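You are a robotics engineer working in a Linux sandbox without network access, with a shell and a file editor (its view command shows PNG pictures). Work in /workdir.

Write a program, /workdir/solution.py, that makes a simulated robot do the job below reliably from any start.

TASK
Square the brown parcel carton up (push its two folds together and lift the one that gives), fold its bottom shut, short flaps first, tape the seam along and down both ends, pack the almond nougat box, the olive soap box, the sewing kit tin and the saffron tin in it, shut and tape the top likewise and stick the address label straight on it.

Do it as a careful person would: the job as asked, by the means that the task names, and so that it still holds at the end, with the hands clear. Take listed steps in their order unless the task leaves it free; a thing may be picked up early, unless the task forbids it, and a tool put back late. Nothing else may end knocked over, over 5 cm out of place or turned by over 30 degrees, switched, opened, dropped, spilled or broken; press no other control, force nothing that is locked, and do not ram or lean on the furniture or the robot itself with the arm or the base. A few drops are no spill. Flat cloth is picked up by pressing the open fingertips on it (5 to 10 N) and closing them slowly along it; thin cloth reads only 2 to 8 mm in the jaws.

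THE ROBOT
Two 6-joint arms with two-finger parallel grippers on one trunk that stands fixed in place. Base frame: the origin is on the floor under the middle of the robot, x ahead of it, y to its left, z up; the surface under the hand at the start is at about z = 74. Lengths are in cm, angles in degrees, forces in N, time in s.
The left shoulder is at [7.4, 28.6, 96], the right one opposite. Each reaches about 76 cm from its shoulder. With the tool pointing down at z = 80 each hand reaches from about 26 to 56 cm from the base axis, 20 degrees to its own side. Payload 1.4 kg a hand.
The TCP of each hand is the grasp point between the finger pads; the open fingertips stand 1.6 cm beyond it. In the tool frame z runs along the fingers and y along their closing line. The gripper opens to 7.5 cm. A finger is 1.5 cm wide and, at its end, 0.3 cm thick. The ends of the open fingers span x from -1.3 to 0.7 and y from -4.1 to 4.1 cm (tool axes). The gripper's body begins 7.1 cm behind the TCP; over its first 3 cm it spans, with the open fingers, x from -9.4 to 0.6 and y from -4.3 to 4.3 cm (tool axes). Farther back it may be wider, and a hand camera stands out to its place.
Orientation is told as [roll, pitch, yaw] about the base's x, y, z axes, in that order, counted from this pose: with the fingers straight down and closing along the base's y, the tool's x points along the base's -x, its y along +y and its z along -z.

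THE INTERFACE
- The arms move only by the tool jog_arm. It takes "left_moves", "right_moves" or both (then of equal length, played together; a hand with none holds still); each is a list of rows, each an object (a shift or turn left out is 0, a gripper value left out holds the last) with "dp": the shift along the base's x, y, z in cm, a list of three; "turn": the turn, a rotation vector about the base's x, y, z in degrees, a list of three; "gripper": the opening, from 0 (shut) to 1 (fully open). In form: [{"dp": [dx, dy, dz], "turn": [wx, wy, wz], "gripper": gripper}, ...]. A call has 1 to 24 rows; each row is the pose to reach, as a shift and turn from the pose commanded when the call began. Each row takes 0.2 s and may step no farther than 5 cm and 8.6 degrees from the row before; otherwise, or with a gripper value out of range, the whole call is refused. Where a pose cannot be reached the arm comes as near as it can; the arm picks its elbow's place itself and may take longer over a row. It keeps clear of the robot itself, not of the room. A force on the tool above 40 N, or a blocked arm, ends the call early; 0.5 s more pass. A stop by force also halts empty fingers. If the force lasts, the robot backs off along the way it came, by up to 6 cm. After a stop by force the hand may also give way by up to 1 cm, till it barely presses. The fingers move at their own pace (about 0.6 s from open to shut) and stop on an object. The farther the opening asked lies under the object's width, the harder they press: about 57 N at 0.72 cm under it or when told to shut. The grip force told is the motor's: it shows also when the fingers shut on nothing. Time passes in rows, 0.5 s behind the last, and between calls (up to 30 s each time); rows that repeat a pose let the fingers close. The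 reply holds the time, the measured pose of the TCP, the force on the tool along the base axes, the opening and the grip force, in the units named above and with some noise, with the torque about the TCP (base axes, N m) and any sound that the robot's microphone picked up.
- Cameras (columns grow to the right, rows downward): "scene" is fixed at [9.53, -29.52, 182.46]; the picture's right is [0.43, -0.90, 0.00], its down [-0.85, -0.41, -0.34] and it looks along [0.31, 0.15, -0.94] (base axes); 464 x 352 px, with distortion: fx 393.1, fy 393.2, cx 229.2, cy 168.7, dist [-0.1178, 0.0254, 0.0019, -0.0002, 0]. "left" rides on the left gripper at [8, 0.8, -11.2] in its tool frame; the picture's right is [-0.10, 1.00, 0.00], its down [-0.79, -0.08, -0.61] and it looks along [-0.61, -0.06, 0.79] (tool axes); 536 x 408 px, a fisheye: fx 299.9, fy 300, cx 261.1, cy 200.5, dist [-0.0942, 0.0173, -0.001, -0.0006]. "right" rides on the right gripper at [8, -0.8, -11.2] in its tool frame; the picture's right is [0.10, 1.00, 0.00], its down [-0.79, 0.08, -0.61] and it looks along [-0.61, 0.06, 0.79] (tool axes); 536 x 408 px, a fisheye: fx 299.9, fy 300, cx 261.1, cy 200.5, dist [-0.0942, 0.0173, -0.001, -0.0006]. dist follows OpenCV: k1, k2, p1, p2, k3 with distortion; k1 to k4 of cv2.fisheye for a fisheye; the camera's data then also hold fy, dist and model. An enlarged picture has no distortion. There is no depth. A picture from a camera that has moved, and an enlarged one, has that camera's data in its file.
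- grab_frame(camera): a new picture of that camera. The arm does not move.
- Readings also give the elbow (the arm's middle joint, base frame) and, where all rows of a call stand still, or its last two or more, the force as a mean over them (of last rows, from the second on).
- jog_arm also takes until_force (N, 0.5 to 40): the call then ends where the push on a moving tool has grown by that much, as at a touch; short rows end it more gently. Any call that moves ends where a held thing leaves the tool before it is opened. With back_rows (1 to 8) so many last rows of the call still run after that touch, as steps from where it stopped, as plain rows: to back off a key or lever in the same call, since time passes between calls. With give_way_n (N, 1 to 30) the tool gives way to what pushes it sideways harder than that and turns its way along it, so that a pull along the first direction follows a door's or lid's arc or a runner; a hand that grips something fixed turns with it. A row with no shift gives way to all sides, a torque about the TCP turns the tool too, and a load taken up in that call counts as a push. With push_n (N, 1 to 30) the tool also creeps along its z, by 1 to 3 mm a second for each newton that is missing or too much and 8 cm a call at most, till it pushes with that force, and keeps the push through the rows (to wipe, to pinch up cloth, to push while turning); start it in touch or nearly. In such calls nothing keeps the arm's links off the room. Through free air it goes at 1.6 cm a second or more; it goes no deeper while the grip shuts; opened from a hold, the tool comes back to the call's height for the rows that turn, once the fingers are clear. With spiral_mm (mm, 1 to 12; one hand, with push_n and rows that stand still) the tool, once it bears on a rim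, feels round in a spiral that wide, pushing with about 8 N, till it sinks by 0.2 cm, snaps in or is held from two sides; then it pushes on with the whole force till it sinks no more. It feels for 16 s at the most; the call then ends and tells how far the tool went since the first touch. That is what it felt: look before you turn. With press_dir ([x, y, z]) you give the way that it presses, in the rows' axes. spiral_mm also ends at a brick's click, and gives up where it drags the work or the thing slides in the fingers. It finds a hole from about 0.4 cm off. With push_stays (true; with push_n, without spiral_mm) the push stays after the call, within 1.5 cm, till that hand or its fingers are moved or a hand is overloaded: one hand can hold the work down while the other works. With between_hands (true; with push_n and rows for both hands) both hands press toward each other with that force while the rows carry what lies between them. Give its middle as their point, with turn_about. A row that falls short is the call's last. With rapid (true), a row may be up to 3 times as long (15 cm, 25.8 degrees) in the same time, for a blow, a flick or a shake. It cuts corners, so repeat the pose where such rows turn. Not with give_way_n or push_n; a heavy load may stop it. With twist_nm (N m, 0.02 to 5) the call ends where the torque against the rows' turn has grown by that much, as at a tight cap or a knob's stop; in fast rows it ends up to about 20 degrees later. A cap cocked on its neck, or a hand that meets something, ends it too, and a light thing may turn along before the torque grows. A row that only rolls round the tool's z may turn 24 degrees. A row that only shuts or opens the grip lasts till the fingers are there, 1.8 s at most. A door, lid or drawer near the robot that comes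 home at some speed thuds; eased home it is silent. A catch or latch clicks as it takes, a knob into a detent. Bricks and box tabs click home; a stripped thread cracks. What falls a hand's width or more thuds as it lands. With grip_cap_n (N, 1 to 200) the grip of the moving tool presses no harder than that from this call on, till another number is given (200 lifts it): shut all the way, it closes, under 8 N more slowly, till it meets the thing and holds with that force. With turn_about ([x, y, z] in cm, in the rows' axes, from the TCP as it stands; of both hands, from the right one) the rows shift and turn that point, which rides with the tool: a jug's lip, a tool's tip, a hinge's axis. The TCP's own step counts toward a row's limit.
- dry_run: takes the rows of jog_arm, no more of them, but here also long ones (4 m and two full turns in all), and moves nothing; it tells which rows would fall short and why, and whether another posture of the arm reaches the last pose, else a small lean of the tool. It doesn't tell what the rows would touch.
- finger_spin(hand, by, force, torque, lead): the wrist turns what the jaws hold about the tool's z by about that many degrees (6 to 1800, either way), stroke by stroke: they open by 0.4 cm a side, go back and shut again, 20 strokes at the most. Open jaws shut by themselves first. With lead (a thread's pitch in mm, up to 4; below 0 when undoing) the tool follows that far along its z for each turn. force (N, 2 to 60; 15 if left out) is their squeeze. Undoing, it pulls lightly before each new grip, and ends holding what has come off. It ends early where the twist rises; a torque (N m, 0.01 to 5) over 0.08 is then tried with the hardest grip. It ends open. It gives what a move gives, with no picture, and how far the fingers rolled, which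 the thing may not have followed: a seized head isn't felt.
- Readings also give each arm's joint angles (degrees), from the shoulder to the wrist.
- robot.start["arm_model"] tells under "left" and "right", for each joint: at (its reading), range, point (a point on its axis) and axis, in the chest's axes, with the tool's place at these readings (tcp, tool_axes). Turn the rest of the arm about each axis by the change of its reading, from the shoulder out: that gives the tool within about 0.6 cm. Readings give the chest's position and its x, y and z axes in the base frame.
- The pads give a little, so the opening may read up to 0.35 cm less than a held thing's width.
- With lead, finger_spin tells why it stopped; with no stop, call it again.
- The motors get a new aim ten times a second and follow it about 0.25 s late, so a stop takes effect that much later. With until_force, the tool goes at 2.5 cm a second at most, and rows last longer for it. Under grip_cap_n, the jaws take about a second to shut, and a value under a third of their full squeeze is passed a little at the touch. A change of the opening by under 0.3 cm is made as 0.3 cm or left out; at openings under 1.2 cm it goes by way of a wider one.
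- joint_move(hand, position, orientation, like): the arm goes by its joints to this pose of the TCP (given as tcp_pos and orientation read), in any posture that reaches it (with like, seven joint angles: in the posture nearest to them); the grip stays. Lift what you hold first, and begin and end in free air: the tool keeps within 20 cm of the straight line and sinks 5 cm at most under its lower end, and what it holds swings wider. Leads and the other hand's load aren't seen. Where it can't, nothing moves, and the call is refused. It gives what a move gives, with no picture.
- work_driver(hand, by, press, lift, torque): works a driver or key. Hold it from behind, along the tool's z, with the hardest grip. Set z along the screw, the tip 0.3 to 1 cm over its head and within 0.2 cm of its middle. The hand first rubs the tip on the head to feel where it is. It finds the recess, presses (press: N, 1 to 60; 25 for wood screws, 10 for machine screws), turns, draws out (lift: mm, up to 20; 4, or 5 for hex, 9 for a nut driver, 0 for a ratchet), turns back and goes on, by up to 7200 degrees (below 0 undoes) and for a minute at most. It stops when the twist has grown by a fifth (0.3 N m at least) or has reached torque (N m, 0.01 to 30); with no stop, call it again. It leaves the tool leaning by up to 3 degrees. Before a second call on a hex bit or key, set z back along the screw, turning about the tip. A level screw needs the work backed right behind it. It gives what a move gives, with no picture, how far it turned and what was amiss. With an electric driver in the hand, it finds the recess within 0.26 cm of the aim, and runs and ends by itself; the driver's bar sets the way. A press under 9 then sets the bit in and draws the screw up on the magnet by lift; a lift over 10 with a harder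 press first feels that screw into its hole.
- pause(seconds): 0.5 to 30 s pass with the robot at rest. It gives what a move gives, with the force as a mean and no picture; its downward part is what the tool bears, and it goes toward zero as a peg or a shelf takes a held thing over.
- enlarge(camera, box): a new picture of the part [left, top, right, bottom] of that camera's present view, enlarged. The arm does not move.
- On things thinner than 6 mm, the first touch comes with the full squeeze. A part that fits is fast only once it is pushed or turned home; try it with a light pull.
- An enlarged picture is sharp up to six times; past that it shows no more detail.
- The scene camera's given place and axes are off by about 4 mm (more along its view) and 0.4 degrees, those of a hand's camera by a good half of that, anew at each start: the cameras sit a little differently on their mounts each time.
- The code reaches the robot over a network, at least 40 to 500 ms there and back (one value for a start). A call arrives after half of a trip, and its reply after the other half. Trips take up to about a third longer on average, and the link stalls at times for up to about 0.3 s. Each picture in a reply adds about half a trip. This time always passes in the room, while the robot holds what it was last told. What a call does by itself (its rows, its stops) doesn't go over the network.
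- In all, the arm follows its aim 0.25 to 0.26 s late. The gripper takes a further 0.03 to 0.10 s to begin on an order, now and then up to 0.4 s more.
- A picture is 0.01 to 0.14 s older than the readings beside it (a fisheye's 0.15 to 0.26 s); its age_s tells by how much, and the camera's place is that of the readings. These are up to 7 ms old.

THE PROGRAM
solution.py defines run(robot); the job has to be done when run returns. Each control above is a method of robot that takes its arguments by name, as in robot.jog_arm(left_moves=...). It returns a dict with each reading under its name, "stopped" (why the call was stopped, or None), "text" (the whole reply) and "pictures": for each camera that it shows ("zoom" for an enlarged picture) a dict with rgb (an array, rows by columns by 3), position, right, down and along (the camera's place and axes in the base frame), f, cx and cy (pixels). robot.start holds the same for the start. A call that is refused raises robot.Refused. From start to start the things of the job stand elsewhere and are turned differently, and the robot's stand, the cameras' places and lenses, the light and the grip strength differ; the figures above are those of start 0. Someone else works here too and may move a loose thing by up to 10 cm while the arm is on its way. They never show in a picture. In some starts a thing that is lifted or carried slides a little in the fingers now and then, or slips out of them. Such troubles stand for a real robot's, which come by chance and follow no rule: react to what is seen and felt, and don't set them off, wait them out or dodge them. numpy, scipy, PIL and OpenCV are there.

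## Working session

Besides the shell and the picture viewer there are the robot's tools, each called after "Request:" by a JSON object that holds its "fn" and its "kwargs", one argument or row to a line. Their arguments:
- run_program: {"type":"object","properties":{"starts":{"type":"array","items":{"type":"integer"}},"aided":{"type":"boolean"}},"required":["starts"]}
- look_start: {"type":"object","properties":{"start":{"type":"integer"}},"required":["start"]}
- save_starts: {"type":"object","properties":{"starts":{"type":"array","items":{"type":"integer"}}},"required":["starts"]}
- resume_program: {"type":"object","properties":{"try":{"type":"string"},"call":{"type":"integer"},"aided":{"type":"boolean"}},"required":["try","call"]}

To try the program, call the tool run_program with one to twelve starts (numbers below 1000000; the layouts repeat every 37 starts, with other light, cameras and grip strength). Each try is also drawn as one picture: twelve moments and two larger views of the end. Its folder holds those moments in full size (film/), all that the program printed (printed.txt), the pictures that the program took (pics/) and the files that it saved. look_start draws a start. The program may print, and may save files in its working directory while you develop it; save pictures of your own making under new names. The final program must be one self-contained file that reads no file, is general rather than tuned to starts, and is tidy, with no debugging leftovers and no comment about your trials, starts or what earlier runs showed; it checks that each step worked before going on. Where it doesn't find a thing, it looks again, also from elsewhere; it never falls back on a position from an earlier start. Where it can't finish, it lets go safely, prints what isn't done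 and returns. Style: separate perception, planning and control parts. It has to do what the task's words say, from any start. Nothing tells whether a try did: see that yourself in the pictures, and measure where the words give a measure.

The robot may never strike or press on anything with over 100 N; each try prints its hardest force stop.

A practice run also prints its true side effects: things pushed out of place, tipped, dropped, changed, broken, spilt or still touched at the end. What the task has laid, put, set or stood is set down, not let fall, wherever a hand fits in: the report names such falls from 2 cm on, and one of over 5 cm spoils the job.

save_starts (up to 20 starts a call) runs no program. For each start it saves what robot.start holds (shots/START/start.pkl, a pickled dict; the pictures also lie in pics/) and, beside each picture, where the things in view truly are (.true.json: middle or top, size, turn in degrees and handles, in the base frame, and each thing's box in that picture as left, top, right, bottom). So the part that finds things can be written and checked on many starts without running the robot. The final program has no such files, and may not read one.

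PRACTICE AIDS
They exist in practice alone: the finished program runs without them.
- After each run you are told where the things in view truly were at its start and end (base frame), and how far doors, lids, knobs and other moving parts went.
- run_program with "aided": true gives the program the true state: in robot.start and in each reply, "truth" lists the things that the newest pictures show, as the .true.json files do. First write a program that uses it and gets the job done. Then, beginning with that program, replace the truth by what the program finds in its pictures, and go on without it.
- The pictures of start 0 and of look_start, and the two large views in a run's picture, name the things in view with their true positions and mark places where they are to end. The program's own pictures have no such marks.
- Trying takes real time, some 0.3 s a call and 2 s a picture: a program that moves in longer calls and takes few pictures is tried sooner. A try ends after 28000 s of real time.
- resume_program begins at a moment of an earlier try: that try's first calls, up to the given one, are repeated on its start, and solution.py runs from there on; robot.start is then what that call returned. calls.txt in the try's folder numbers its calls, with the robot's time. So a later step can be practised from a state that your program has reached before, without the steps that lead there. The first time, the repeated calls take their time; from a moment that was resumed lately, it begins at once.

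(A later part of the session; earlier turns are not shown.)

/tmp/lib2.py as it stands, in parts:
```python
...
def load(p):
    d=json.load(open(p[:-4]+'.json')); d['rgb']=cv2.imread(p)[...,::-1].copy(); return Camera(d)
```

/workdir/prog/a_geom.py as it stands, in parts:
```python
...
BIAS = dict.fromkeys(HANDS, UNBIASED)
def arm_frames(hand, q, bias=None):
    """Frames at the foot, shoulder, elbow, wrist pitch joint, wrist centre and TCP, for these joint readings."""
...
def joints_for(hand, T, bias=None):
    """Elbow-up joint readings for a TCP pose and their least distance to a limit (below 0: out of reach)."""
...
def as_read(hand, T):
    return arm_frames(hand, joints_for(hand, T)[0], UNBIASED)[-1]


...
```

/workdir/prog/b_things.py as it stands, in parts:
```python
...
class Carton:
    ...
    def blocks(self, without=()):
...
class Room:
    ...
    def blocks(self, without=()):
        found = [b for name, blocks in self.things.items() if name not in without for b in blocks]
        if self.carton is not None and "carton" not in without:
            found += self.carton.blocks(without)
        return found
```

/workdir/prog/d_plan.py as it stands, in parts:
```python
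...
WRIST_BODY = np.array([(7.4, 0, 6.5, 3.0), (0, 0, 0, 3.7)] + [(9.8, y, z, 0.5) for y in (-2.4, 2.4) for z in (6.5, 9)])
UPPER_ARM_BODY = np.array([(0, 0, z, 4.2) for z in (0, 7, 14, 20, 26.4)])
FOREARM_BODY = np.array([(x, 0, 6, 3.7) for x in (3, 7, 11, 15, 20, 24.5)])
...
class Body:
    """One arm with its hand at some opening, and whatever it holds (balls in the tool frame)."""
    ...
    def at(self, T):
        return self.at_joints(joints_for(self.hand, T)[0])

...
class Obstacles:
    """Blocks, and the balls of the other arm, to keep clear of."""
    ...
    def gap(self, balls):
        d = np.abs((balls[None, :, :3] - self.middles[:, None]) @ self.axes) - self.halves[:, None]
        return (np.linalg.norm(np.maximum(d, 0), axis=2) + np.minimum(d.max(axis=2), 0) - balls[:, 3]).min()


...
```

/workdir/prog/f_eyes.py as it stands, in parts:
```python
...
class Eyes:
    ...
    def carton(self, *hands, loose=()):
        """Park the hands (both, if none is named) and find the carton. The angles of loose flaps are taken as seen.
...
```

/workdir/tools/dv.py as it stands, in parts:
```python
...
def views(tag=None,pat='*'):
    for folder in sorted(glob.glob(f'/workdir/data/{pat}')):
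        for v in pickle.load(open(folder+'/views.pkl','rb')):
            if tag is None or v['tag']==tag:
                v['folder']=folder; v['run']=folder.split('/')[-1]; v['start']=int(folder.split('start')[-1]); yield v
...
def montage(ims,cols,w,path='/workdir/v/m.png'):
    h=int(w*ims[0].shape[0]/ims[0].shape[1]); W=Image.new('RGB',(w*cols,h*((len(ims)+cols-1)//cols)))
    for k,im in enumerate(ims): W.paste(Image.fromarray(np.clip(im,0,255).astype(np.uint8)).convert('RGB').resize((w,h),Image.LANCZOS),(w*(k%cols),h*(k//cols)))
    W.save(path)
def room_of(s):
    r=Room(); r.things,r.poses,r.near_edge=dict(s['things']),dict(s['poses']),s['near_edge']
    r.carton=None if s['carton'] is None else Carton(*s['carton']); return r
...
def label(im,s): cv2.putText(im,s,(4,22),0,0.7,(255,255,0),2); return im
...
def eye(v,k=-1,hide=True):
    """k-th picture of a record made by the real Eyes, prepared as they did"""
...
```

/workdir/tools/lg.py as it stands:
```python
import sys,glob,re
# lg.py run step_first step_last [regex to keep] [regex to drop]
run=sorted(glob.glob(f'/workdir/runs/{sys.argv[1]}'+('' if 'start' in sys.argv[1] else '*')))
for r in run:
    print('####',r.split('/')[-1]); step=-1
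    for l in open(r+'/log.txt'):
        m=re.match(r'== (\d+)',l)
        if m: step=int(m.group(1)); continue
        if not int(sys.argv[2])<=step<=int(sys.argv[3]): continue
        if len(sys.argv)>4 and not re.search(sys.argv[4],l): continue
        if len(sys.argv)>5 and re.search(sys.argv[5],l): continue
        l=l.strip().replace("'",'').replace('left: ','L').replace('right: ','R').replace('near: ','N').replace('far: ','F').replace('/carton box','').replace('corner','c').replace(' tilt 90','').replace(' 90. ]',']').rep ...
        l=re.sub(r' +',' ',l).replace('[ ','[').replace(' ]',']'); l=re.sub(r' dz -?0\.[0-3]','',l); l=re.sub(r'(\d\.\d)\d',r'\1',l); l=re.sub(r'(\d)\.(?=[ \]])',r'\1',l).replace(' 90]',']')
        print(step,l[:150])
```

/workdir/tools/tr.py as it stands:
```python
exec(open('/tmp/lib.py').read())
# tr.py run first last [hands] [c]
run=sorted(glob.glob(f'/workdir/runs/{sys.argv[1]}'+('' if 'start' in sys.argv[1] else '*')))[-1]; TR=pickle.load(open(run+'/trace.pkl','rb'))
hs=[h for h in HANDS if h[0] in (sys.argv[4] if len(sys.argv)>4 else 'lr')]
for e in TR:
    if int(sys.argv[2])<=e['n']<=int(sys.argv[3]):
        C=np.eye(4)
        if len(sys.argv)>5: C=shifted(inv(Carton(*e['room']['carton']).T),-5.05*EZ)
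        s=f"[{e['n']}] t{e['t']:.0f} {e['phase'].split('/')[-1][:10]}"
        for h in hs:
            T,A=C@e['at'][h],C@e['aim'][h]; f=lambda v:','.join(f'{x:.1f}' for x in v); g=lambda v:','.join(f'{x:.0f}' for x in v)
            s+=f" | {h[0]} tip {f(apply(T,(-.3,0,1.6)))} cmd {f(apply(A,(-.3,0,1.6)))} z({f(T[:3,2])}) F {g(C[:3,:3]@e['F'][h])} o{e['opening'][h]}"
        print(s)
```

```bash
cd /workdir && export OMP_NUM_THREADS=1 OPENBLAS_NUM_THREADS=1; python3 tools/lg.py 143_start29 11 11; python3 tools/tr.py 143_start29 524 560 lr c | cut -c1-220; ls runs/143_start29 runs/143_start29/film; cat tools/dv.py | cut -c1-220
```

```text
#### 143_start29
11 [530] carton turn_parcel [39.0,-8.2,-2.4,90.0] moved [1.2,0.3,-7.4] err [-0.6,-0.3,-1.9] c 90/87.7 dz -0.5 {L90} {}
11 [532] close_look label [37.1,31.9] -2 err [-0.2,0.2,0.0] 0
11 [540] held_label [0.4,-0.3,0.0] [0.0,0.0,1.3]
11 [555] carton stick_label [39.0,-8.2,-2.4,90.0] moved [0.0,0.0,0.0] err [-0.6,-0.3,-1.9] c 90/87.7 dz -0.5 {L90} {}
11 [556] stuck_label [-4.1,-0.0,5.8] 0 true [-14.3,35.9,23.1] 1
11 == done [556] t1587
[525] t1496 travel | l tip 0.2,16.3,-3.8 cmd 0.6,16.1,-3.6 z(0.7,-0.5,-0.6) F -0,-1,-0 o0.0 | r tip -0.9,-15.7,-3.3 cmd -0.8,-15.9,-3.7 z(-0.4,0.6,-0.7) F 2,-1,3 o0.0
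[526] t1501 slide | l tip -8.4,7.3,-3.4 cmd -7.1,4.4,-1.1 z(0.8,-0.0,-0.5) F -5,7,-0 o0.0 | r tip 11.1,-7.9,-2.9 cmd 9.6,-6.3,-2.0 z(-0.7,0.3,-0.7) F 4,-6,-0 o0.0
[527] t1503 slide | l tip -11.7,7.4,-4.0 cmd -11.6,7.4,-3.6 z(0.8,-0.1,-0.6) F 1,-0,-1 o0.0 | r tip 14.6,-8.6,-3.3 cmd 15.0,-8.8,-3.7 z(-0.7,0.3,-0.7) F -2,-2,0 o0.0
[528] t1508 travel | l tip -9.7,38.2,21.6 cmd -9.5,38.4,22.3 z(0.5,-0.0,-0.9) F -1,-1,-3 o0.0 | r tip -22.7,-40.1,20.6 cmd -22.9,-40.6,20.3 z(0.3,-0.4,-0.9) F 1,1,-3 o0.0
[529] t1509 true_up | l tip -9.4,38.7,22.5 cmd -9.5,38.4,22.3 z(0.5,-0.0,-0.9) F -1,1,0 o0.0 | r tip -22.7,-40.1,20.6 cmd -22.9,-40.6,20.3 z(0.3,-0.4,-0.9) F 1,-1,-1 o0.0
[531] t1512 travel | l tip -3.0,39.8,5.7 cmd -2.9,39.6,5.3 z(0.1,0.0,-1.0) F -2,-0,0 o4.51 | r tip -18.5,-43.1,20.6 cmd -18.6,-43.6,20.3 z(0.3,-0.4,-0.9) F -0,-1,-0 o0.0
[534] t1520 travel | l tip -11.8,39.0,-1.7 cmd -11.8,38.7,-2.0 z(0.5,0.8,-0.4) F 0,-1,1 o4.51 | r tip -18.5,-43.1,20.6 cmd -18.6,-43.6,20.3 z(0.3,-0.4,-0.9) F 1,-1,-0 o0.0
[535] t1521 take_label | l tip -7.9,39.0,-1.8 cmd -7.8,38.7,-2.1 z(0.5,0.8,-0.4) F -1,1,0 o4.51 | r tip -18.5,-43.1,20.6 cmd -18.6,-43.6,20.3 z(0.3,-0.4,-0.9) F 1,0,-0 o0.0
[536] t1523 take_label | l tip -7.6,39.0,-1.4 cmd -7.8,38.7,-2.1 z(0.5,0.8,-0.4) F -0,-0,1 o0.02 | r tip -18.5,-43.1,20.6 cmd -18.6,-43.6,20.3 z(0.3,-0.4,-0.9) F 1,-0,-1 o0.0
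[537] t1527 take_label | l tip -7.8,39.0,9.2 cmd -7.8,38.7,8.9 z(0.5,0.8,-0.4) F -0,-1,-1 o0.02 | r tip -18.5,-43.1,20.6 cmd -18.6,-43.6,20.3 z(0.3,-0.4,-0.9) F 1,-1,-0 o0.0
[538] t1532 travel | l tip -4.9,2.0,10.9 cmd -5.2,1.3,10.7 z(0.8,-0.5,-0.4) F 0,-1,0 o0.02 | r tip -18.5,-43.1,20.6 cmd -18.6,-43.6,20.3 z(0.3,-0.4,-0.9) F 0,0,0 o0.0
[539] t1533 true_up | l tip -5.4,1.1,10.8 cmd -5.2,1.3,10.7 z(0.8,-0.5,-0.4) F -0,2,0 o0.02 | r tip -18.5,-43.1,20.6 cmd -18.6,-43.6,20.3 z(0.3,-0.4,-0.9) F 0,-1,-1 o0.0
[541] t1538 travel | l tip -5.4,1.1,10.8 cmd -5.2,1.3,10.7 z(0.8,-0.5,-0.4) F -1,1,0 o0.02 | r tip -3.2,-8.4,7.3 cmd -3.3,-8.6,7.0 z(0.1,0.5,-0.9) F 0,-0,0 o0.0
[542] t1543 stick_labe | l tip -5.8,4.0,2.3 cmd -5.5,4.4,1.9 z(0.7,-0.5,-0.4) F -1,-1,1 o0.02 | r tip -3.3,-8.4,7.3 cmd -3.3,-8.6,7.0 z(0.1,0.5,-0.9) F 0,-0,1 o0.0
[543] t1546 stick_labe | l tip -5.8,4.0,2.3 cmd -5.5,4.4,1.9 z(0.7,-0.5,-0.4) F -0,-0,1 o0.02 | r tip -3.9,-3.7,0.3 cmd -4.1,-4.3,-0.5 z(0.1,0.4,-0.9) F 1,0,2 o0.0
[544] t1547 stick_labe | l tip -5.8,4.1,2.3 cmd -5.5,4.4,1.9 z(0.7,-0.5,-0.4) F -0,-0,2 o0.83 | r tip -3.9,-3.7,0.3 cmd -4.1,-4.3,-0.5 z(0.1,0.4,-0.9) F 1,1,0 o0.0
[545] t1551 stick_labe | l tip -5.7,10.9,7.2 cmd -5.5,11.4,6.9 z(0.7,-0.5,-0.4) F -0,-1,-0 o0.83 | r tip -3.9,-3.7,0.2 cmd -4.1,-4.3,-0.5 z(0.1,0.4,-0.9) F 0,1,2 o0.0
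[547] t1558 travel | l tip -15.8,36.2,22.2 cmd -15.6,36.5,22.3 z(0.5,0.0,-0.9) F 1,-0,-2 o0.83 | r tip -4.0,-3.7,0.1 cmd -4.1,-4.3,-0.5 z(0.1,0.4,-0.9) F -0,0,2 o0.0
[552] t1581 stick_labe | l tip -15.8,36.2,22.3 cmd -15.6,36.5,22.3 z(0.5,0.0,-0.9) F 0,1,-1 o0.83 | r tip -6.1,4.7,2.9 cmd -5.9,4.6,3.0 z(0.1,0.5,-0.9) F 1,2,-1 o0.0
[554] t1587 travel | l tip -15.8,36.3,22.3 cmd -15.6,36.5,22.3 z(0.5,0.0,-0.9) F 0,0,-1 o0.83 | r tip -18.4,-43.3,20.5 cmd -18.6,-43.6,20.3 z(0.3,-0.4,-0.9) F 0,-0,1 o0.0
runs/143_start29:
calls.txt
film
film.png
log.txt
pics
printed.txt
snaps.pkl
solution.py
trace.pkl
views.pkl

runs/143_start29/film:
00_0s.png
01_31s.png
02_82s.png
03_117s.png
04_234s.png
05_332s.png
06_538s.png
07_764s.png
08_950s.png
09_1116s.png
10_1384s.png
11_1588s.png
# recorded views
exec(open('/workdir/tools/lib.py').read())
from PIL import Image
_FILES={}
def cam_of(folder,n,name):
    if folder not in _FILES:
        N=[int(l.split()[0]) for l in open(folder+'/calls.txt') if l.split()[3] in ('grab_frame','enlarge')]
        F=sorted((f[:-4] for f in glob.glob(folder+'/pics/*.png') if '/000_' not in f),key=lambda f:int(f.split('/')[-1].split('_')[0]))
        assert len(N)==len(F),(folder,len(N),len(F)); _FILES[folder]=dict(zip(N,F))
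    f=_FILES[folder][n]; assert f.endswith(name)
    d=json.load(open(f+'.json')); d['rgb']=np.array(Image.open(f+'.png').convert('RGB')); return Camera(d)
def views(tag=None,pat='*'):
    for folder in sorted(glob.glob(f'/workdir/data/{pat}')):
        for v in pickle.load(open(folder+'/views.pkl','rb')):
            if tag is None or v['tag']==tag:
                v['folder']=folder; v['run']=folder.split('/')[-1]; v['start']=int(folder.split('start')[-1]); yield v
def cams(v): return {name:cam_of(v['folder'],n,name) for n,name in v['pics']}
def montage(ims,cols,w,path='/workdir/v/m.png'):
    h=int(w*ims[0].shape[0]/ims[0].shape[1]); W=Image.new('RGB',(w*cols,h*((len(ims)+cols-1)//cols)))
    for k,im in enumerate(ims): W.paste(Image.fromarray(np.clip(im,0,255).astype(np.uint8)).convert('RGB').resize((w,h),Image.LANCZOS),(w*(k%cols),h*(k//cols)))
    W.save(path)
def room_of(s):
    r=Room(); r.things,r.poses,r.near_edge=dict(s['things']),dict(s['poses']),s['near_edge']
    r.carton=None if s['carton'] is None else Carton(*s['carton']); return r
src=open('/workdir/dev/log.py').read()
exec(src[src.index('def true_carton'):src.index('def rollrep')])
def scatter(d,title,xr=(-1.2,2),yr=(-1.6,1.2),S=360):
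    im=np.full((S,S,3),255,np.uint8); px=lambda x,y:(int((x-xr[0])/(xr[1]-xr[0])*S),int(S-(y-yr[0])/(yr[1]-yr[0])*S))
    for g in np.arange(-3,3,0.5):
        c=(0,0,0) if g==0 else (210,210,210); cv2.line(im,px(g,-9),px(g,9),c); cv2.line(im,px(-9,g),px(9,g),c)
    col=cv2.applyColorMap((np.clip((d[:,2]+2)/3,0,1)*255).astype(np.uint8)[None],cv2.COLORMAP_JET)[0][:,::-1]
    for p,c in zip(d,col): cv2.circle(im,px(p[0],p[1]),1,c.tolist(),-1)
    cv2.putText(im,title,(5,18),0,0.6,(0,0,0),1); cv2.rectangle(im,(0,0),(S-1,S-1),(0,0,0)); return im
_G={}
def prep(v,name,hide=True):
    C=cams(v); cam=C[name]; key=(v['run'],'scene' if name=='zoom' else name)
    if key not in _G:
        first=next(w for w in views(None,v['run']) if any(n==key[1] for _,n in w['pics'])); _G[key]=grey_of(cams(first)[key[1]])
    cam.grey=_G[key]
    if hide:
        for h in HANDS: cam.hide(limbs(h,v['at'][h],v['opening'][h])[:3 if h==name else 9])
        cam.hide(TRUNK)
    return cam
def overlay(cam,faces,col=(0,255,255),im=None):
    im=(255*(cam.rgb/255.)**0.7*(1-0.5*cam.hidden[...,None])).astype(np.uint8) if im is None else im
    for f in faces:
        P=np.vstack([np.linspace(a,b,8) for a,b in zip(f,np.roll(f,-1,0))]); cv2.polylines(im,[cv2.convexHull(np.round(cam.project(P)*16).astype(np.int32))],True,col,1,cv2.LINE_AA,4)
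    return im
def label(im,s): cv2.putText(im,s,(4,22),0,0.7,(255,255,0),2); return im
def rect(T,sx,sy,z=0): return apply(T,np.c_[CORNERS*(sx/2,sy/2),np.full(4,z)])
def eye(v,k=-1,hide=True):
    """k-th picture of a record made by the real Eyes, prepared as they did"""
    n,name=v['pics'][k]; cam=cam_of(v['folder'],n,name); key='scene' if name=='zoom' else name
    tp=f"/workdir/runs/{v['run']}/trace.pkl"
    if os.path.exists(tp):
        if tp not in _G: _G[tp]=pickle.load(open(tp,'rb'))
        e=[e for e in _G[tp] if e['n']<=n]
        if e and n!=v['n']: v=dict(v,at=e[-1]['at'],opening=e[-1]['opening'])
    b=v['before']; G=b['greys']; cam.grey=G[key] if key in G else grey_of(cam)
    BIAS.update(b.get('bias',dict.fromkeys(HANDS,UNBIASED)))
    if 'mounts' in b: cam.T=b['mounts'][key]@cam.T if key=='scene' else v['at'][key]@inv(as_read(key,v['at'][key]))@cam.T@b['mounts'][key]
    elif key=='scene': cam.T[:3,3]+=b['offset']
    if hide:
        cam.hide(TRUNK)
        for h in HANDS: cam.hide(limbs(h,v['at'][h],v['opening'][h])[:3 if h==name else None])
    return cam
```

```bash
cd /workdir && export OMP_NUM_THREADS=1 OPENBLAS_NUM_THREADS=1; python3 tools/lg.py 143_start41 3 3 | head -60; python3 tools/tr.py 143_start41 176 190 l | cut -c1-200; sed -n 182,186p runs/143_start41/calls.txt | cut -c1-300
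```

```text
#### 143_start41
3 [178] close_look gun [40.4,14.9] -2 err [0.4,0.0,0.0] -0
3 [180] close_look gun [40.3,14.9] -3 err [0.3,0.0,0.0] -1
3 STOP 183 tape_seam/take_gun stopped in row 24 (left hand): the arm was blocked; the commanded pose is now the measured one
3 [185] gun_grip [-9.4,-1.3,0.2] -7.3 true [-8.7,-1.2,0.5] 106.6 roller err [-18.0,3.1,-34.1]
3 [192] sight_roller read err [-22.0,-3.0,-31.8] seen err None true n 21.9
3 [194] gun_grip [-9.3,-1.3,0.2] -7.2 true [-9.0,-1.4,1.0] 106.5 roller err [-31.1,4.4,-22.3]
3 [195] sight_roller read err [-21.6,-22.8,-22.3] seen err None true n 21.6
3 STOP 200 withdraw/roll stopped in row 3 (left hand): the arm was blocked; the commanded pose is now the measured one
3 STOP 205 return_gun/travel stopped in row 24 (left hand): the arm was blocked; the commanded pose is now the measured one
3 STOP 206 travel/true_up stopped in row 4 (left hand): the arm was blocked; the commanded pose is now the measured one
3 [211] gun_grip [-7.2,-2.3,0.2] 22.3 true [-8.6,-1.1,0.8] 105.8 roller err [-29.0,1.7,0.3]
3 [214] gun_grip [-7.0,-2.3,0.2] 26.2 true [-8.7,-1.2,0.7] 105.7 roller err [-27.8,1.6,-0.4]
3 [217] gun_grip [-6.9,-2.3,0.2] 28.4 true [-8.7,-1.1,0.7] 105.8 roller err [-27.0,1.5,-0.7]
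3 [225] carton tape_seam [40.4,-4.9,-56.6,90.0] moved [2.0,0.3,-2.1] err [-0.1,-0.2,0.5] c 87/88.0 {N53,L93,R98,F53}
3 [225] taped () False
3 [228] find gun [40.9,13.9] -10 err [-1.6,-0.1,0.0] -9
3 [235] carton settle [37.8,-5.9,-57.4,90.0] moved [-0.2,0.1,0.6] err [-0.0,-0.1,0.9] c 87/87.7 {N53,L93,R98,F53}
3 [237] close_look gun [42.6,14.0] -2 err [0.1,0.0,0.0] -1
3 [239] close_look gun [42.4,14.2] -1 err [-0.1,0.2,0.0] -0
3 [241] close_look gun [42.6,14.2] -1 err [0.1,0.2,0.0] -0
3 [244] close_look gun [42.8,14.2] -1 err [0.3,0.2,0.0] -0
3 [246] close_look gun [42.9,14.5] 0 err [0.4,0.5,0.0] 1
3 [249] close_look gun [42.6,14.3] -1 err [0.1,0.3,0.0] 0
3 [251] close_look gun [42.9,14.5] 0 err [0.4,0.5,0.0] 1
3 [254] close_look gun [42.6,14.3] -1 err [0.1,0.3,0.0] -0
3 [256] close_look gun [42.6,14.3] -1 err [0.1,0.3,0.0] -0
3 [262] gun_grip [-8.8,-1.3,0.2] -1.9 true [-9.0,-1.2,0.4] -3.2 roller err [0.5,-0.2,0.6]
3 [268] sight_roller read err [0.1,0.3,0.4] seen err [0.1,0.3,-0.2] true n -0.1
3 [270] gun_grip [-8.9,-1.3,0.2] -2.1 true [-9.4,-1.4,-0.1] -3.2 roller err [0.3,-0.0,0.5]
3 [271] sight_roller read err [0.2,0.2,0.5] seen err [0.4,-0.0,0.0] true n -0.2
3 [280] sight_roller read err [0.6,-1.1,-0.1] seen err [0.5,-0.4,0.1] true n -0.2
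3 [282] sight_roller read err [0.5,-1.0,-0.6] seen err [0.5,0.1,-0.2] true n -0.9
3 [284] sight_roller read err [0.3,-0.7,-1.1] seen err [-0.1,0.3,-0.3] true n -1.1
3 SHORT 288 line_up/roll left row 1 (row 1: the arm would meet the robots body; short by 0.3 cm and 0.0 degrees)
3 SHORT 289 line_up/roll left row 1 (row 1: the arm would meet the robots body; short by 0.7 cm and 1.0 degrees)
3 SHORT 290 lay/roll left row 1 (row 1: the arm would meet the robots body; short by 0.8 cm and 2.0 degrees)
3 HEARD 291 last_wall/roll snap
3 [301] gun_grip [-9.6,-1.1,0.2] 39.9 true [-9.9,-1.1,-0.0] 41.7 roller err [-0.8,-0.3,0.7]
3 [308] carton tape_seam [38.5,-6.4,-61.3,90.0] moved [0.8,-0.5,-3.9] err [-0.1,-0.2,0.8] c 88/87.7 {N90,L93,R98,F90}
3 [308] taped () False
3 [311] find gun [41.0,14.5] -5 err [-0.0,0.6,0.0] -2
3 [318] carton settle [37.6,-6.0,-58.8,90.0] moved [-0.4,0.0,-0.8] err [-0.2,-0.2,0.6] c 88/87.7 {N90,L93,R98,F90}
3 [320] close_look gun [40.9,13.9] -4 err [-0.1,-0.0,0.0] -1
3 [322] close_look gun [41.3,14.1] -3 err [0.3,0.2,0.0] 0
3 [325] close_look gun [41.2,14.2] -3 err [0.1,0.3,0.0] 0
3 [327] close_look gun [41.1,14.2] -3 err [0.1,0.3,0.0] 0
3 [333] gun_grip [-8.5,-1.3,0.2] -5.3 true [-8.9,-1.2,0.5] -7.1 roller err [0.8,-0.1,0.7]
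3 [339] sight_roller read err [0.6,0.3,0.5] seen err [0.3,0.3,-0.1] true n -0.6
3 [341] gun_grip [-8.7,-1.3,0.2] -6.0 true [-9.3,-1.4,-0.0] -7.0 roller err [0.3,-0.1,0.6]
3 [342] sight_roller read err [0.2,0.2,0.6] seen err [0.3,0.0,-0.0] true n -0.3
3 [351] sight_roller read err [0.5,-0.9,-0.2] seen err [0.4,-0.3,-0.0] true n -0.0
3 [353] sight_roller read err [0.4,-0.7,-0.6] seen err [0.4,0.1,-0.2] true n -0.7
3 [355] sight_roller read err [0.5,-0.6,-0.9] seen err [0.2,0.1,-0.2] true n -1.3
3 SHORT 360 lay/roll left row 2 (row 2: the arm would meet the robots body; short by 1.2 cm and 4.0 degrees)
3 HEARD 361 last_wall/roll snap
3 [371] gun_grip [-9.6,-1.1,0.2] 42.4 true [-9.8,-1.1,-0.0] 43.6 roller err [-0.6,-0.4,0.4]
3 [378] carton tape_seam [38.1,-6.0,-60.2,90.0] moved [0.5,0.0,-1.5] err [0.0,-0.1,0.9] c 88/87.7 {N90,L93,R98,F90}
3 [382] taped () False
3 [387] find gun [41.3,14.5] -5 err [-0.0,0.6,0.0] -2
[177] t536 travel | l tip 30.1,13.7,82.6 cmd 30.0,13.4,82.3 z(0.0,-0.0,-1.0) F -1,2,0 o5.54
[179] t540 pick | l tip 31.8,12.8,76.2 cmd 30.3,13.6,75.3 z(0.1,-0.0,-1.0) F -1,1,4 o5.54
[181] t545 pick | l tip 32.0,12.8,76.0 cmd 30.3,13.6,75.3 z(0.1,-0.0,-1.0) F -1,1,3 o2.28
[182] t549 take_gun | l tip 37.1,13.9,96.6 cmd 39.0,13.3,98.8 z(0.5,-0.0,-0.9) F 0,-1,-6 o2.21
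[183] t555 take_gun | l tip 55.0,13.6,109.8 cmd 54.6,13.7,114.0 z(1.0,-0.1,0.2) F -0,-0,-4 o2.21
[184] t556 take_gun | l tip 55.0,13.6,109.7 cmd 54.6,13.7,114.0 z(1.0,-0.1,0.2) F -1,0,-4 o2.18
[186] t562 travel | l tip 55.2,4.3,123.9 cmd 54.3,4.9,128.9 z(0.6,-0.8,0.1) F 0,0,-6 o2.18
[187] t563 true_up | l tip 55.2,4.5,124.4 cmd 54.3,4.9,128.9 z(0.6,-0.8,0.1) F -0,1,-5 o2.18
[189] t574 travel | l tip 55.2,4.5,124.5 cmd 54.3,4.9,128.9 z(0.6,-0.8,0.1) F -1,-0,-5 o2.18
[190] t578 tape_seam | l tip 55.2,4.5,124.5 cmd 54.3,4.9,128.9 z(0.6,-0.8,0.1) F -1,1,-4 o2.18
182 549.1 s jog_arm
183 554.9 s jog_arm
184 556.3 s jog_arm
185 556.4 s grab_frame
186 562.1 s jog_arm
```

```bash
cd /workdir && export OMP_NUM_THREADS=1 OPENBLAS_NUM_THREADS=1; python3 tools/tr.py 143_start41 236 262 l | cut -c1-200; python3 tools/tr.py 143_start41 319 333 l | cut -c1-200; for r in 143_start11 143_start36 143_start29 142_start8; do echo $r; python3 tools/tr.py $r 0 700 l | grep ' pick ' | grep -v 'o7.5\|o0.0' | cut -c1-120| head -8; python3 tools/lg.py $r 3 10 'gun_grip' | head -1; done
```

```text
[236] t688 travel | l tip 30.8,14.2,82.4 cmd 30.8,14.0,82.3 z(0.0,-0.0,-1.0) F -2,1,1 o5.45
[238] t689 travel | l tip 32.4,12.9,82.4 cmd 32.5,12.7,82.3 z(0.0,-0.0,-1.0) F -2,1,-0 o5.45
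[240] t693 pick | l tip 33.7,12.0,76.6 cmd 32.4,12.7,75.3 z(0.1,-0.0,-1.0) F -2,1,4 o5.45
[242] t695 pick | l tip 31.9,13.2,82.3 cmd 32.4,12.7,82.3 z(0.0,0.0,-1.0) F -0,-0,1 o5.45
[243] t696 travel | l tip 32.1,13.0,82.4 cmd 32.5,12.7,82.3 z(0.0,0.0,-1.0) F -1,1,-1 o5.45
[245] t700 pick | l tip 34.2,11.9,76.7 cmd 32.8,12.7,75.3 z(0.1,-0.0,-1.0) F -2,0,3 o5.45
[247] t702 pick | l tip 32.3,13.0,81.9 cmd 32.8,12.7,82.3 z(0.0,0.0,-1.0) F 0,1,-1 o5.45
[248] t703 travel | l tip 32.4,13.0,82.1 cmd 32.9,12.8,82.3 z(0.0,0.0,-1.0) F -3,2,0 o5.45
[250] t707 pick | l tip 33.4,12.3,76.3 cmd 32.6,12.8,75.3 z(0.1,-0.0,-1.0) F -2,1,2 o5.45
[252] t709 pick | l tip 32.3,13.0,82.2 cmd 32.6,12.8,82.3 z(0.0,0.0,-1.0) F -0,-0,-1 o5.45
[253] t710 travel | l tip 32.6,13.0,82.3 cmd 33.0,12.8,82.3 z(0.0,0.0,-1.0) F -2,-0,-1 o5.45
[255] t714 pick | l tip 33.1,12.5,76.1 cmd 32.5,12.8,75.3 z(0.0,-0.0,-1.0) F -1,1,2 o5.45
[257] t718 pick | l tip 33.1,12.5,75.9 cmd 32.5,12.8,75.3 z(0.0,-0.0,-1.0) F -1,1,3 o2.21
[258] t722 take_gun | l tip 38.9,13.1,96.9 cmd 40.5,12.5,98.8 z(0.5,-0.0,-0.9) F 1,1,-4 o2.21
[260] t729 take_gun | l tip 55.1,12.9,116.4 cmd 54.1,13.2,121.0 z(0.9,-0.0,0.5) F -2,0,-2 o2.21
[261] t730 take_gun | l tip 55.1,12.9,116.5 cmd 54.1,13.2,121.0 z(0.9,-0.0,0.5) F -1,1,-4 o2.18
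[319] t882 travel | l tip 30.9,13.9,82.4 cmd 30.9,13.6,82.3 z(0.0,0.0,-1.0) F -0,1,1 o5.54
[321] t886 pick | l tip 32.3,12.0,76.3 cmd 30.8,12.9,75.3 z(0.1,-0.0,-1.0) F -0,1,3 o5.54
[323] t888 pick | l tip 30.6,13.1,81.9 cmd 30.8,12.9,82.3 z(-0.0,0.0,-1.0) F 0,1,-1 o5.54
[324] t889 travel | l tip 31.1,13.0,82.1 cmd 31.2,12.9,82.3 z(0.0,0.0,-1.0) F -4,2,-0 o5.54
[326] t893 pick | l tip 32.3,12.3,76.1 cmd 31.1,13.0,75.3 z(0.0,-0.0,-1.0) F -0,0,2 o5.54
[328] t897 pick | l tip 32.4,12.3,76.1 cmd 31.1,13.0,75.3 z(0.1,-0.0,-1.0) F -2,1,2 o2.24
[329] t902 take_gun | l tip 37.9,13.3,96.8 cmd 39.5,12.6,98.8 z(0.5,-0.0,-0.9) F 0,-0,-4 o2.18
[331] t908 take_gun | l tip 55.1,13.1,116.2 cmd 54.0,13.3,121.0 z(0.9,-0.0,0.4) F -2,0,-4 o2.21
[332] t910 take_gun | l tip 55.2,13.1,116.2 cmd 54.0,13.3,121.0 z(0.9,-0.0,0.4) F -1,0,-4 o2.18
143_start11
[170] t625 pick | l tip 37.1,13.5,75.5 cmd 37.0,13.5,75.3 z(0.0,0.0,-1.0) F 1,-0,0 o5.49
[172] t630 pick | l tip 37.0,13.5,75.4 cmd 37.0,13.5,75.3 z(0.0,0.0,-1.0) F 1,-0,0 o2.18
[367] t1252 pick | l tip 38.1,12.5,75.6 cmd 37.8,12.6,75.3 z(0.0,-0.0,-1.0) F 0,0,0 o5.51
[369] t1257 pick | l tip 37.9,12.6,75.4 cmd 37.8,12.6,75.3 z(0.0,0.0,-1.0) F 1,-0,1 o2.18
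[429] t1427 pick | l tip 37.9,12.7,75.5 cmd 37.7,12.7,75.3 z(0.0,-0.0,-1.0) F -1,1,0 o5.49
[431] t1432 pick | l tip 37.7,12.7,75.3 cmd 37.7,12.7,75.3 z(0.0,0.0,-1.0) F -2,-0,0 o2.18
#### 143_start11
143_start36
[149] t496 pick | l tip 36.6,14.6,75.6 cmd 36.5,14.7,75.3 z(0.0,0.0,-1.0) F -0,-0,1 o5.47
[151] t501 pick | l tip 36.5,14.7,75.4 cmd 36.5,14.7,75.3 z(0.0,-0.0,-1.0) F 1,-1,0 o2.2
[357] t1182 pick | l tip 37.8,14.1,75.6 cmd 37.7,14.1,75.3 z(0.0,0.0,-1.0) F -0,0,1 o5.47
[359] t1187 pick | l tip 37.7,14.1,75.3 cmd 37.7,14.1,75.3 z(0.0,-0.0,-1.0) F 2,-0,1 o2.2
#### 143_start36
143_start29
[154] t459 pick | l tip 35.5,14.4,75.6 cmd 35.5,14.3,75.3 z(0.0,0.0,-1.0) F -0,-1,-0 o5.5
[156] t464 pick | l tip 35.5,14.4,75.3 cmd 35.5,14.3,75.3 z(0.0,-0.0,-1.0) F -0,-0,0 o2.19
[387] t1146 pick | l tip 36.5,13.4,75.4 cmd 36.2,13.6,75.3 z(0.0,-0.0,-1.0) F 1,-0,0 o5.46
[389] t1150 pick | l tip 36.3,13.5,75.2 cmd 36.2,13.6,75.3 z(0.0,-0.0,-1.0) F 0,1,0 o2.21
[464] t1342 pick | l tip 36.4,13.4,75.3 cmd 36.0,13.7,75.3 z(0.0,-0.0,-1.0) F 0,-0,1 o5.47
[466] t1346 pick | l tip 36.3,13.4,75.1 cmd 36.0,13.7,75.3 z(0.0,-0.0,-1.0) F 0,-1,1 o2.19
#### 143_start29
142_start8
[149] t472 pick | l tip 45.2,15.8,75.6 cmd 44.9,15.7,75.3 z(0.0,-0.0,-1.0) F 1,1,1 o5.51
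[151] t477 pick | l tip 45.0,15.8,75.2 cmd 44.9,15.7,75.3 z(0.0,0.0,-1.0) F 0,1,1 o2.2
[409] t1280 pick | l tip 45.4,14.6,75.5 cmd 45.2,14.6,75.3 z(0.0,-0.0,-1.0) F -1,0,1 o5.44
[411] t1284 pick | l tip 45.3,14.6,75.3 cmd 45.2,14.6,75.3 z(0.0,-0.0,-1.0) F 1,0,0 o2.2
#### 142_start8
```

```bash
cd /workdir && export OMP_NUM_THREADS=1 OPENBLAS_NUM_THREADS=1; ls data | tail -8; cat > /tmp/v1.py <<'E'
exec(open('/workdir/tools/dv.py').read())
ims=[]
for v in views('close_look','143_start41'):
    if v['n'] in (180,239,244,256):
        c=eye(v); ims.append(label(c.rgb.copy(),str(v['n'])))
montage(ims,2,536)
E
python3 /tmp/v1.py
```

```text
138_start59
142_start1
142_start52
142_start8
143_start11
143_start29
143_start36
143_start41
```

View /workdir/v/m.png

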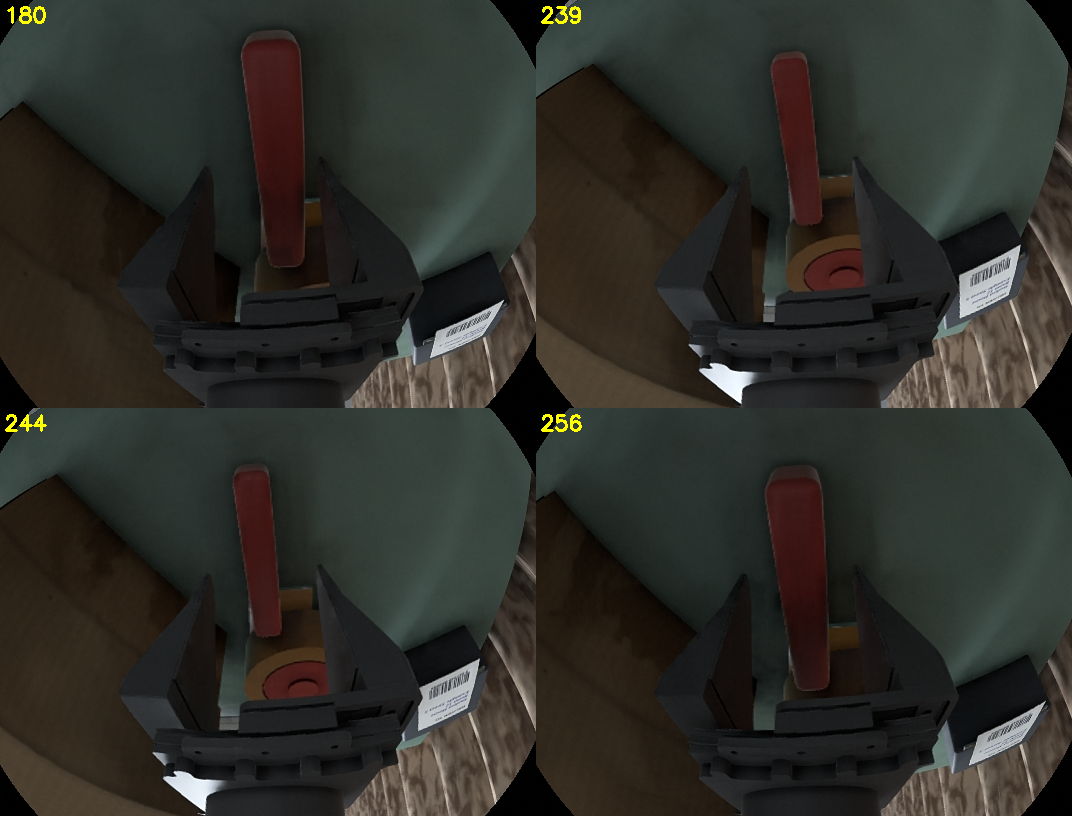

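```bash
cd /workdir && export OMP_NUM_THREADS=1 OPENBLAS_NUM_THREADS=1; cat > /tmp/j1.py <<'E'
exec(open('/workdir/tools/dv.py').read())
for run,ns in (('143_start41',(177,179,240,245,250,255,321,326)),('143_start29',(154,387))):
    v=list(views('close_look',run))[0]; BIAS.update(v['before']['bias'])
    TR=pickle.load(open(f'/workdir/runs/{run}/trace.pkl','rb'))
    for e in TR:
        if e['n'] in ns:
            qa,sa=joints_for('left',e['aim']['left']); q,s=joints_for('left',e['at']['left'])
            b=Body('left',5.5).at(e['aim']['left'])
            r=room_of(e['room'])
            print(e['n'],np.round(qa,1),round(sa,1),'err',np.round(q-qa,1),{k:round(Obstacles(bl).gap(b[:-2]),1) for k,bl in r.things.items() if k in('trunk','gun','label')}, round(Obstacles(r.carton.blocks()).gap(b[:-2]),1))
E
python3 /tmp/j1.py
```

```text
177 [ 31.6  17.2 117.1  41.9  88.1  31.8] 46.1 err [-0.7 -1.   0.4  0.1 -0.1 -0.2] {'trunk': np.float64(5.3), 'label': np.float64(15.9), 'gun': np.float64(4.1)} 2.3
179 [ 31.   27.2 122.3  26.7  88.1  30.9] 44.7 err [-0.2 -1.8 -0.3 -1.9 -0.1  0.1] {'trunk': np.float64(3.7), 'label': np.float64(12.5), 'gun': np.float64(1.4)} -0.3
240 [ 30.3  30.7 116.3  29.2  88.1  31.3] 50.7 err [ 0.1 -3.2  0.6 -1.8  0.4  0.1] {'trunk': np.float64(5.3), 'label': np.float64(11.5), 'gun': np.float64(1.4)} -1.2
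245 [ 30.1  31.3 115.3  29.6  88.1  31.1] 51.7 err [ 0.2 -2.8 -0.1 -1.4  0.4  0.2] {'trunk': np.float64(5.3), 'label': np.float64(11.3), 'gun': np.float64(1.4)} -1.5
250 [ 30.1  31.  115.8  29.4  88.1  31.4] 51.2 err [ 0.2 -2.6  0.9 -1.4  0.4  0.4] {'trunk': np.float64(5.3), 'label': np.float64(11.4), 'gun': np.float64(1.4)} -1.3
255 [ 30.1  30.9 116.1  29.3  88.1  31.1] 50.9 err [ 0.2 -2.1  0.7 -1.1  0.4  0.4] {'trunk': np.float64(5.3), 'label': np.float64(11.4), 'gun': np.float64(1.4)} -1.3
321 [ 31.8  28.6 120.   27.7  88.1  29.8] 47.0 err [ 0.2 -1.7 -0.8 -1.1  0.1 -0.3] {'trunk': np.float64(4.1), 'label': np.float64(12.7), 'gun': np.float64(1.4)} -0.3
326 [ 31.3  28.8 119.6  27.8  88.1  30.4] 47.4 err [-0.  -1.5 -0.6 -0.9  0.2 -0.3] {'trunk': np.float64(4.3), 'label': np.float64(12.4), 'gun': np.float64(1.4)} -0.3
154 [ 24.5  37.1 105.9  37.7  88.7  22.5] 50.3 err [-0.  -0.4 -0.2  0.5  0.1 -0.2] {'trunk': np.float64(5.9), 'gun': np.float64(1.4), 'label': np.float64(5.9)} 1.9
387 [ 25.1  38.7 102.9  39.1  88.7  22.3] 48.9 err [-0.2  0.  -0.5 -0.  -0.5  0. ] {'trunk': np.float64(5.9), 'label': np.float64(6.7), 'gun': np.float64(1.4)} 0.6
```

```bash
cd /workdir && export OMP_NUM_THREADS=1 OPENBLAS_NUM_THREADS=1; grep -h "robots body\|robot's body" runs/1[34]*/log.txt | sed 's/ *SHORT [0-9]* //; s/row [0-9]*//g; s/short by.*//' | sort | uniq -c | sort -rn | head; cat > /tmp/j2.py <<'E'
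exec(open('/workdir/tools/dv.py').read())
run='143_start41'
v=list(views('close_look',run))[0]; BIAS.update(v['before']['bias'])
TR=pickle.load(open(f'/workdir/runs/{run}/trace.pkl','rb'))
B=Body('left',2.2); nt=len(B.tool)
names=['tool']*nt+['wrist']*len(WRIST_BODY)+['fore']*len(FOREARM_BODY)+['upper']*len(UPPER_ARM_BODY)+['guard']*2
for e in TR:
    if e['n'] in (285,286,287,288,289,290,291,356,357,358,359,360,361):
        T=as_read('left',e['aim']['left']); q,s=joints_for('left',e['aim']['left']); 
        b=B.at(e['aim']['left']); 
        k=np.argmin(b[:-7,0]-b[:-7,3]); 
        fr=arm_frames('left',q)
        print(e['n'],e['phase'][-12:],np.round(q),'tcp',np.round(T[:3,3],1),'z',np.round(T[:3,2],2),'wrist',np.round(fr[4][:3,3],1),'pitch',np.round(fr[3][:3,3],1),'elbow',np.round(fr[2][:3,3],1),names[k],k,np.round(b[k],1))
E
python3 /tmp/j2.py
```

```text
     14 square_up/pop right  (: the arm would meet the robot's body; 
      7 fold_top/twist_in right  (: the arm would meet the robot's body; 
      3 travel right  (: the arm would meet the robot's body; 
      3 tape/travel right  (: the arm would meet the robot's body; 
      3 lay_down/travel right  (: the arm would meet the robot's body; 
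      3 lay_down/travel left   (: the arm would meet the robot's body; 
      3 calibrate/travel right  (: the arm would meet the robot's body; 
      2 slide/travel right  (: the arm would meet the robot's body; 
      2 park/travel right  (: the arm would meet the robot's body; 
      2 line_up/roll left   (: the arm would meet the robot's body; 
285 lay/roll [ 92.   9. 107. -31. 122. -42.] tcp [ 15.3 -21.3 115.8] z [ 0.49 -0.86  0.08] wrist [  5.5  -7.9 116.9] pitch [  5.8  -0.5 116.6] elbow [  7.1  24.2 121.6] tool 53 [  5.5  -7.9 116.9   3.7]
286 st_wall/roll [ 95.  10. 102. -33. 124. -44.] tcp [ 13.7 -21.9 119.5] z [ 0.49 -0.85  0.17] wrist [  3.9  -8.5 119.2] pitch [  4.6  -1.2 118.2] elbow [  6.8  23.7 121.5] tool 53 [  3.9  -8.5 119.2   3.7]
287 line_up/roll [ 95.  12. 110. -44. 124. -44.] tcp [ 13.7 -22.1 114.7] z [ 0.49 -0.85  0.17] wrist [  3.9  -8.7 114.5] pitch [  4.5  -1.4 113.5] elbow [  6.7  22.5 121.3] tool 53 [  3.9  -8.7 114.5   3.7]
288 line_up/roll [ 95.  11. 111. -44. 124. -44.] tcp [ 13.3 -21.7 114.9] z [ 0.49 -0.86  0.17] wrist [  3.5  -8.2 114.6] pitch [  4.3  -0.9 113.5] elbow [  6.7  22.9 121.4] tool 53 [  3.6  -8.2 114.6   3.7]
289 line_up/roll [ 95.  11. 111. -44. 124. -44.] tcp [ 13.3 -21.7 114.9] z [ 0.49 -0.86  0.17] wrist [  3.5  -8.2 114.5] pitch [  4.3  -0.9 113.5] elbow [  6.7  22.9 121.4] tool 53 [  3.6  -8.2 114.6   3.7]
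290 lay/roll [ 95.  11. 111. -44. 124. -44.] tcp [ 13.3 -21.7 114.9] z [ 0.49 -0.86  0.17] wrist [  3.5  -8.2 114.5] pitch [  4.3  -0.9 113.5] elbow [  6.7  22.9 121.4] tool 53 [  3.6  -8.2 114.6   3.7]
291 st_wall/roll [ 81.  -6.  91. -10. 112. -16.] tcp [ 20.4 -14.4 131.4] z [ 0.5  -0.83  0.22] wrist [ 11.8  -0.2 131. ] pitch [ 10.8   7.  129.7] elbow [  7.4  30.7 121.8] fore 63 [  7.7  28.2 128.    3.7]
356 lay/roll [ 92.   6. 113. -38. 117. -44.] tcp [ 14.8 -20.6 115.5] z [ 0.43 -0.89  0.14] wrist [  5.9  -6.4 115.6] pitch [  6.2   0.9 115. ] elbow [  7.2  25.2 121.7] tool 53 [  5.9  -6.5 115.6   3.7]
357 st_wall/roll [ 94.   8. 108. -41. 119. -45.] tcp [ 13.2 -21.3 119.5] z [ 0.43 -0.87  0.23] wrist [  4.3  -7.2 118.1] pitch [  4.9   0.  116.6] elbow [  7.   24.6 121.7] tool 53 [  4.3  -7.2 118.1   3.7]
358 line_up/roll [ 94.  11. 115. -52. 119. -45.] tcp [ 13.2 -21.5 114.8] z [ 0.43 -0.87  0.23] wrist [  4.3  -7.4 113.3] pitch [  4.9  -0.1 111.8] elbow [  6.8  23.1 121.4] tool 53 [  4.3  -7.4 113.4   3.7]
359 line_up/roll [ 95.  10. 117. -52. 120. -46.] tcp [ 12.8 -20.9 114.8] z [ 0.43 -0.87  0.23] wrist [  3.9  -6.7 113.3] pitch [  4.6   0.5 111.8] elbow [  6.8  23.7 121.5] tool 53 [  3.9  -6.8 113.4   3.7]
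360 lay/roll [ 95.  10. 117. -53. 120. -48.] tcp [ 12.5 -20.7 114.4] z [ 0.43 -0.87  0.23] wrist [  3.5  -6.7 112.9] pitch [  4.3   0.5 111.4] elbow [  6.7  23.5 121.5] tool 53 [  3.5  -6.7 112.9   3.7]
361 st_wall/roll [ 80.  -5.  96. -18. 108. -17.] tcp [ 20.6 -15.2 131.3] z [ 0.46 -0.84  0.3 ] wrist [ 12.7  -0.6 129.6] pitch [ 11.5   6.4 127.7] elbow [  7.4  30.6 121.8] fore 63 [  7.9  27.6 127.8   3.7]
```

```bash
cd /workdir && cat /tmp/ws.py; cat tools/lib.py | cut -c1-250
```

```text
exec(open('/workdir/tools/lib.py').read())
import time
for s in map(int,sys.argv[1:]):
    room=layout(s); room.take('flat'); out=f'{s} e{room.near_edge:.0f} gun{np.round(room.poses["gun"][:2,3]).astype(int)}'
    for lower in (0,90):
        t0=time.time(); p=work_spot(room,lower); dt=time.time()-t0; sp=np.array(list(Workplace(room,lower).spares(p)))
        room.carton=Carton(p,90,lower); room.take('gun')
        seam,edge=plan_taping(room,room.carton,UPRIGHT_GRIP)
        sw=gun_sweep(room.carton,UPRIGHT_GRIP,LAST_LEG); g=[arms_gap(sw,Body('right').at(edge_hold(room.carton,*edge,f))) for f in (0,12)]
        room.put('gun',room.poses['gun']); room.carton=None
        out+=f' | {p[:3].astype(int)} stand {sp[0]:.1f} m {sp[1:15:2].min():.1f}@{sp[1:15:2].argmin()} r {sp[2:15:2].min():.1f} arm {sp[-1]:.1f} ({g[0]:.1f} {g[1]:.1f} a{edge[0]}) {dt:.0f}s'
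    print(out)
import pickle,json,glob,sys,os
for f in ('a_geom','b_things','c_see','d_plan','d_strokes','e_control','f_eyes','g_job'):
    if os.path.exists(f'/workdir/prog/{f}.py'): exec(compile(open(f'/workdir/prog/{f}.py').read(),f'/workdir/prog/{f}.py','exec'))
np.set_printoptions(suppress=True, linewidth=200, precision=2)
def truth1(s,pat='*'):
    T={}
    for f in sorted(glob.glob(f'/workdir/shots/{s}/pics/{pat}.true.json')):
        d=json.load(open(f)); d=d if isinstance(d,list) else d.get('things',d)
        T.update({t['name'].replace('brown parcel carton ',''):t for t in d})
    return T
def truth(s):
    T={}
    if s%37==3: T['red tape gun']=dict(centre=[55.,32.5,76.9],yaw=0.)
    for k in range(s%37,200,37): T.update(truth1(k))
    T.update(truth1(s))
    return T
def start_of(s): return pickle.load(open(f'/workdir/shots/{s}/start.pkl','rb'))
def scene_of(s): return Camera(start_of(s)['pictures']['scene'])
BOUNDS={22:(17,47,57,14),10:(21,58,64.7,17),15:(19,48,60,14),35:(30,63,75,27)}
def bounds(s): return BOUNDS.get(s%37) or pickle.load(open(f'/workdir/prog/bounds/b{s%37}.pkl','rb'))
def layout(s,room=None):
    T=truth(s); room=room or Room(); room.near_edge,left,foot,end=bounds(s)
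    g=T['red tape gun']; l=T['address label']; c=T['inside']; yaw=c['yaw']+90
    room.put('flat',level(*(np.r_[c['top'][:2],74]+4.5*heading(yaw)-8.5*heading(yaw+90)),yaw))
    room.put('gun',level(*g['centre'],g['yaw'])); room.put('label',level(*l['centre'],l['yaw']+90))
    room.things.update(wall=[span((-40,left+.5,60),(120,90,170))],leaflet=leaflet_blocks(foot,end))
    room.things['rest']=[block(level(*t['centre'],t['yaw']),t['size']) for k,t in T.items() if 'size' in t and 'centre' in t and t['centre'][1]<-20 and k not in GOODS and 'leaflet' not in k and t['centre'][2]<85]
    for k in GOODS: room.put(k,level(*T[k]['centre'],T[k]['yaw']))
    return room
def why(body,q,room,without=(),balls=None):
    lim=np.minimum(q-JOINT_LOW,JOINT_HIGH-q); B=body.at_joints(q); T=arm_frames(body.hand,q)[-1]; out=[]
    items=[(k,b) for k,bs in room.things.items() if k not in without for b in bs]+([(f'c{i}',b) for i,b in enumerate(room.carton.blocks(without))] if room.carton is not None and 'carton' not in without else [])
    g,k,b=min(((Obstacles([b]).gap(B),k,b) for k,b in items),key=lambda e:e[0]); o=Obstacles([b]); i=np.argmin([o.gap(B[i:i+1]) for i in range(len(B))])
    return f'{g:.1f} {k}{np.round(apply(inv(T),B[i,:3])).astype(int).tolist()}'.replace(', ',',')
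```

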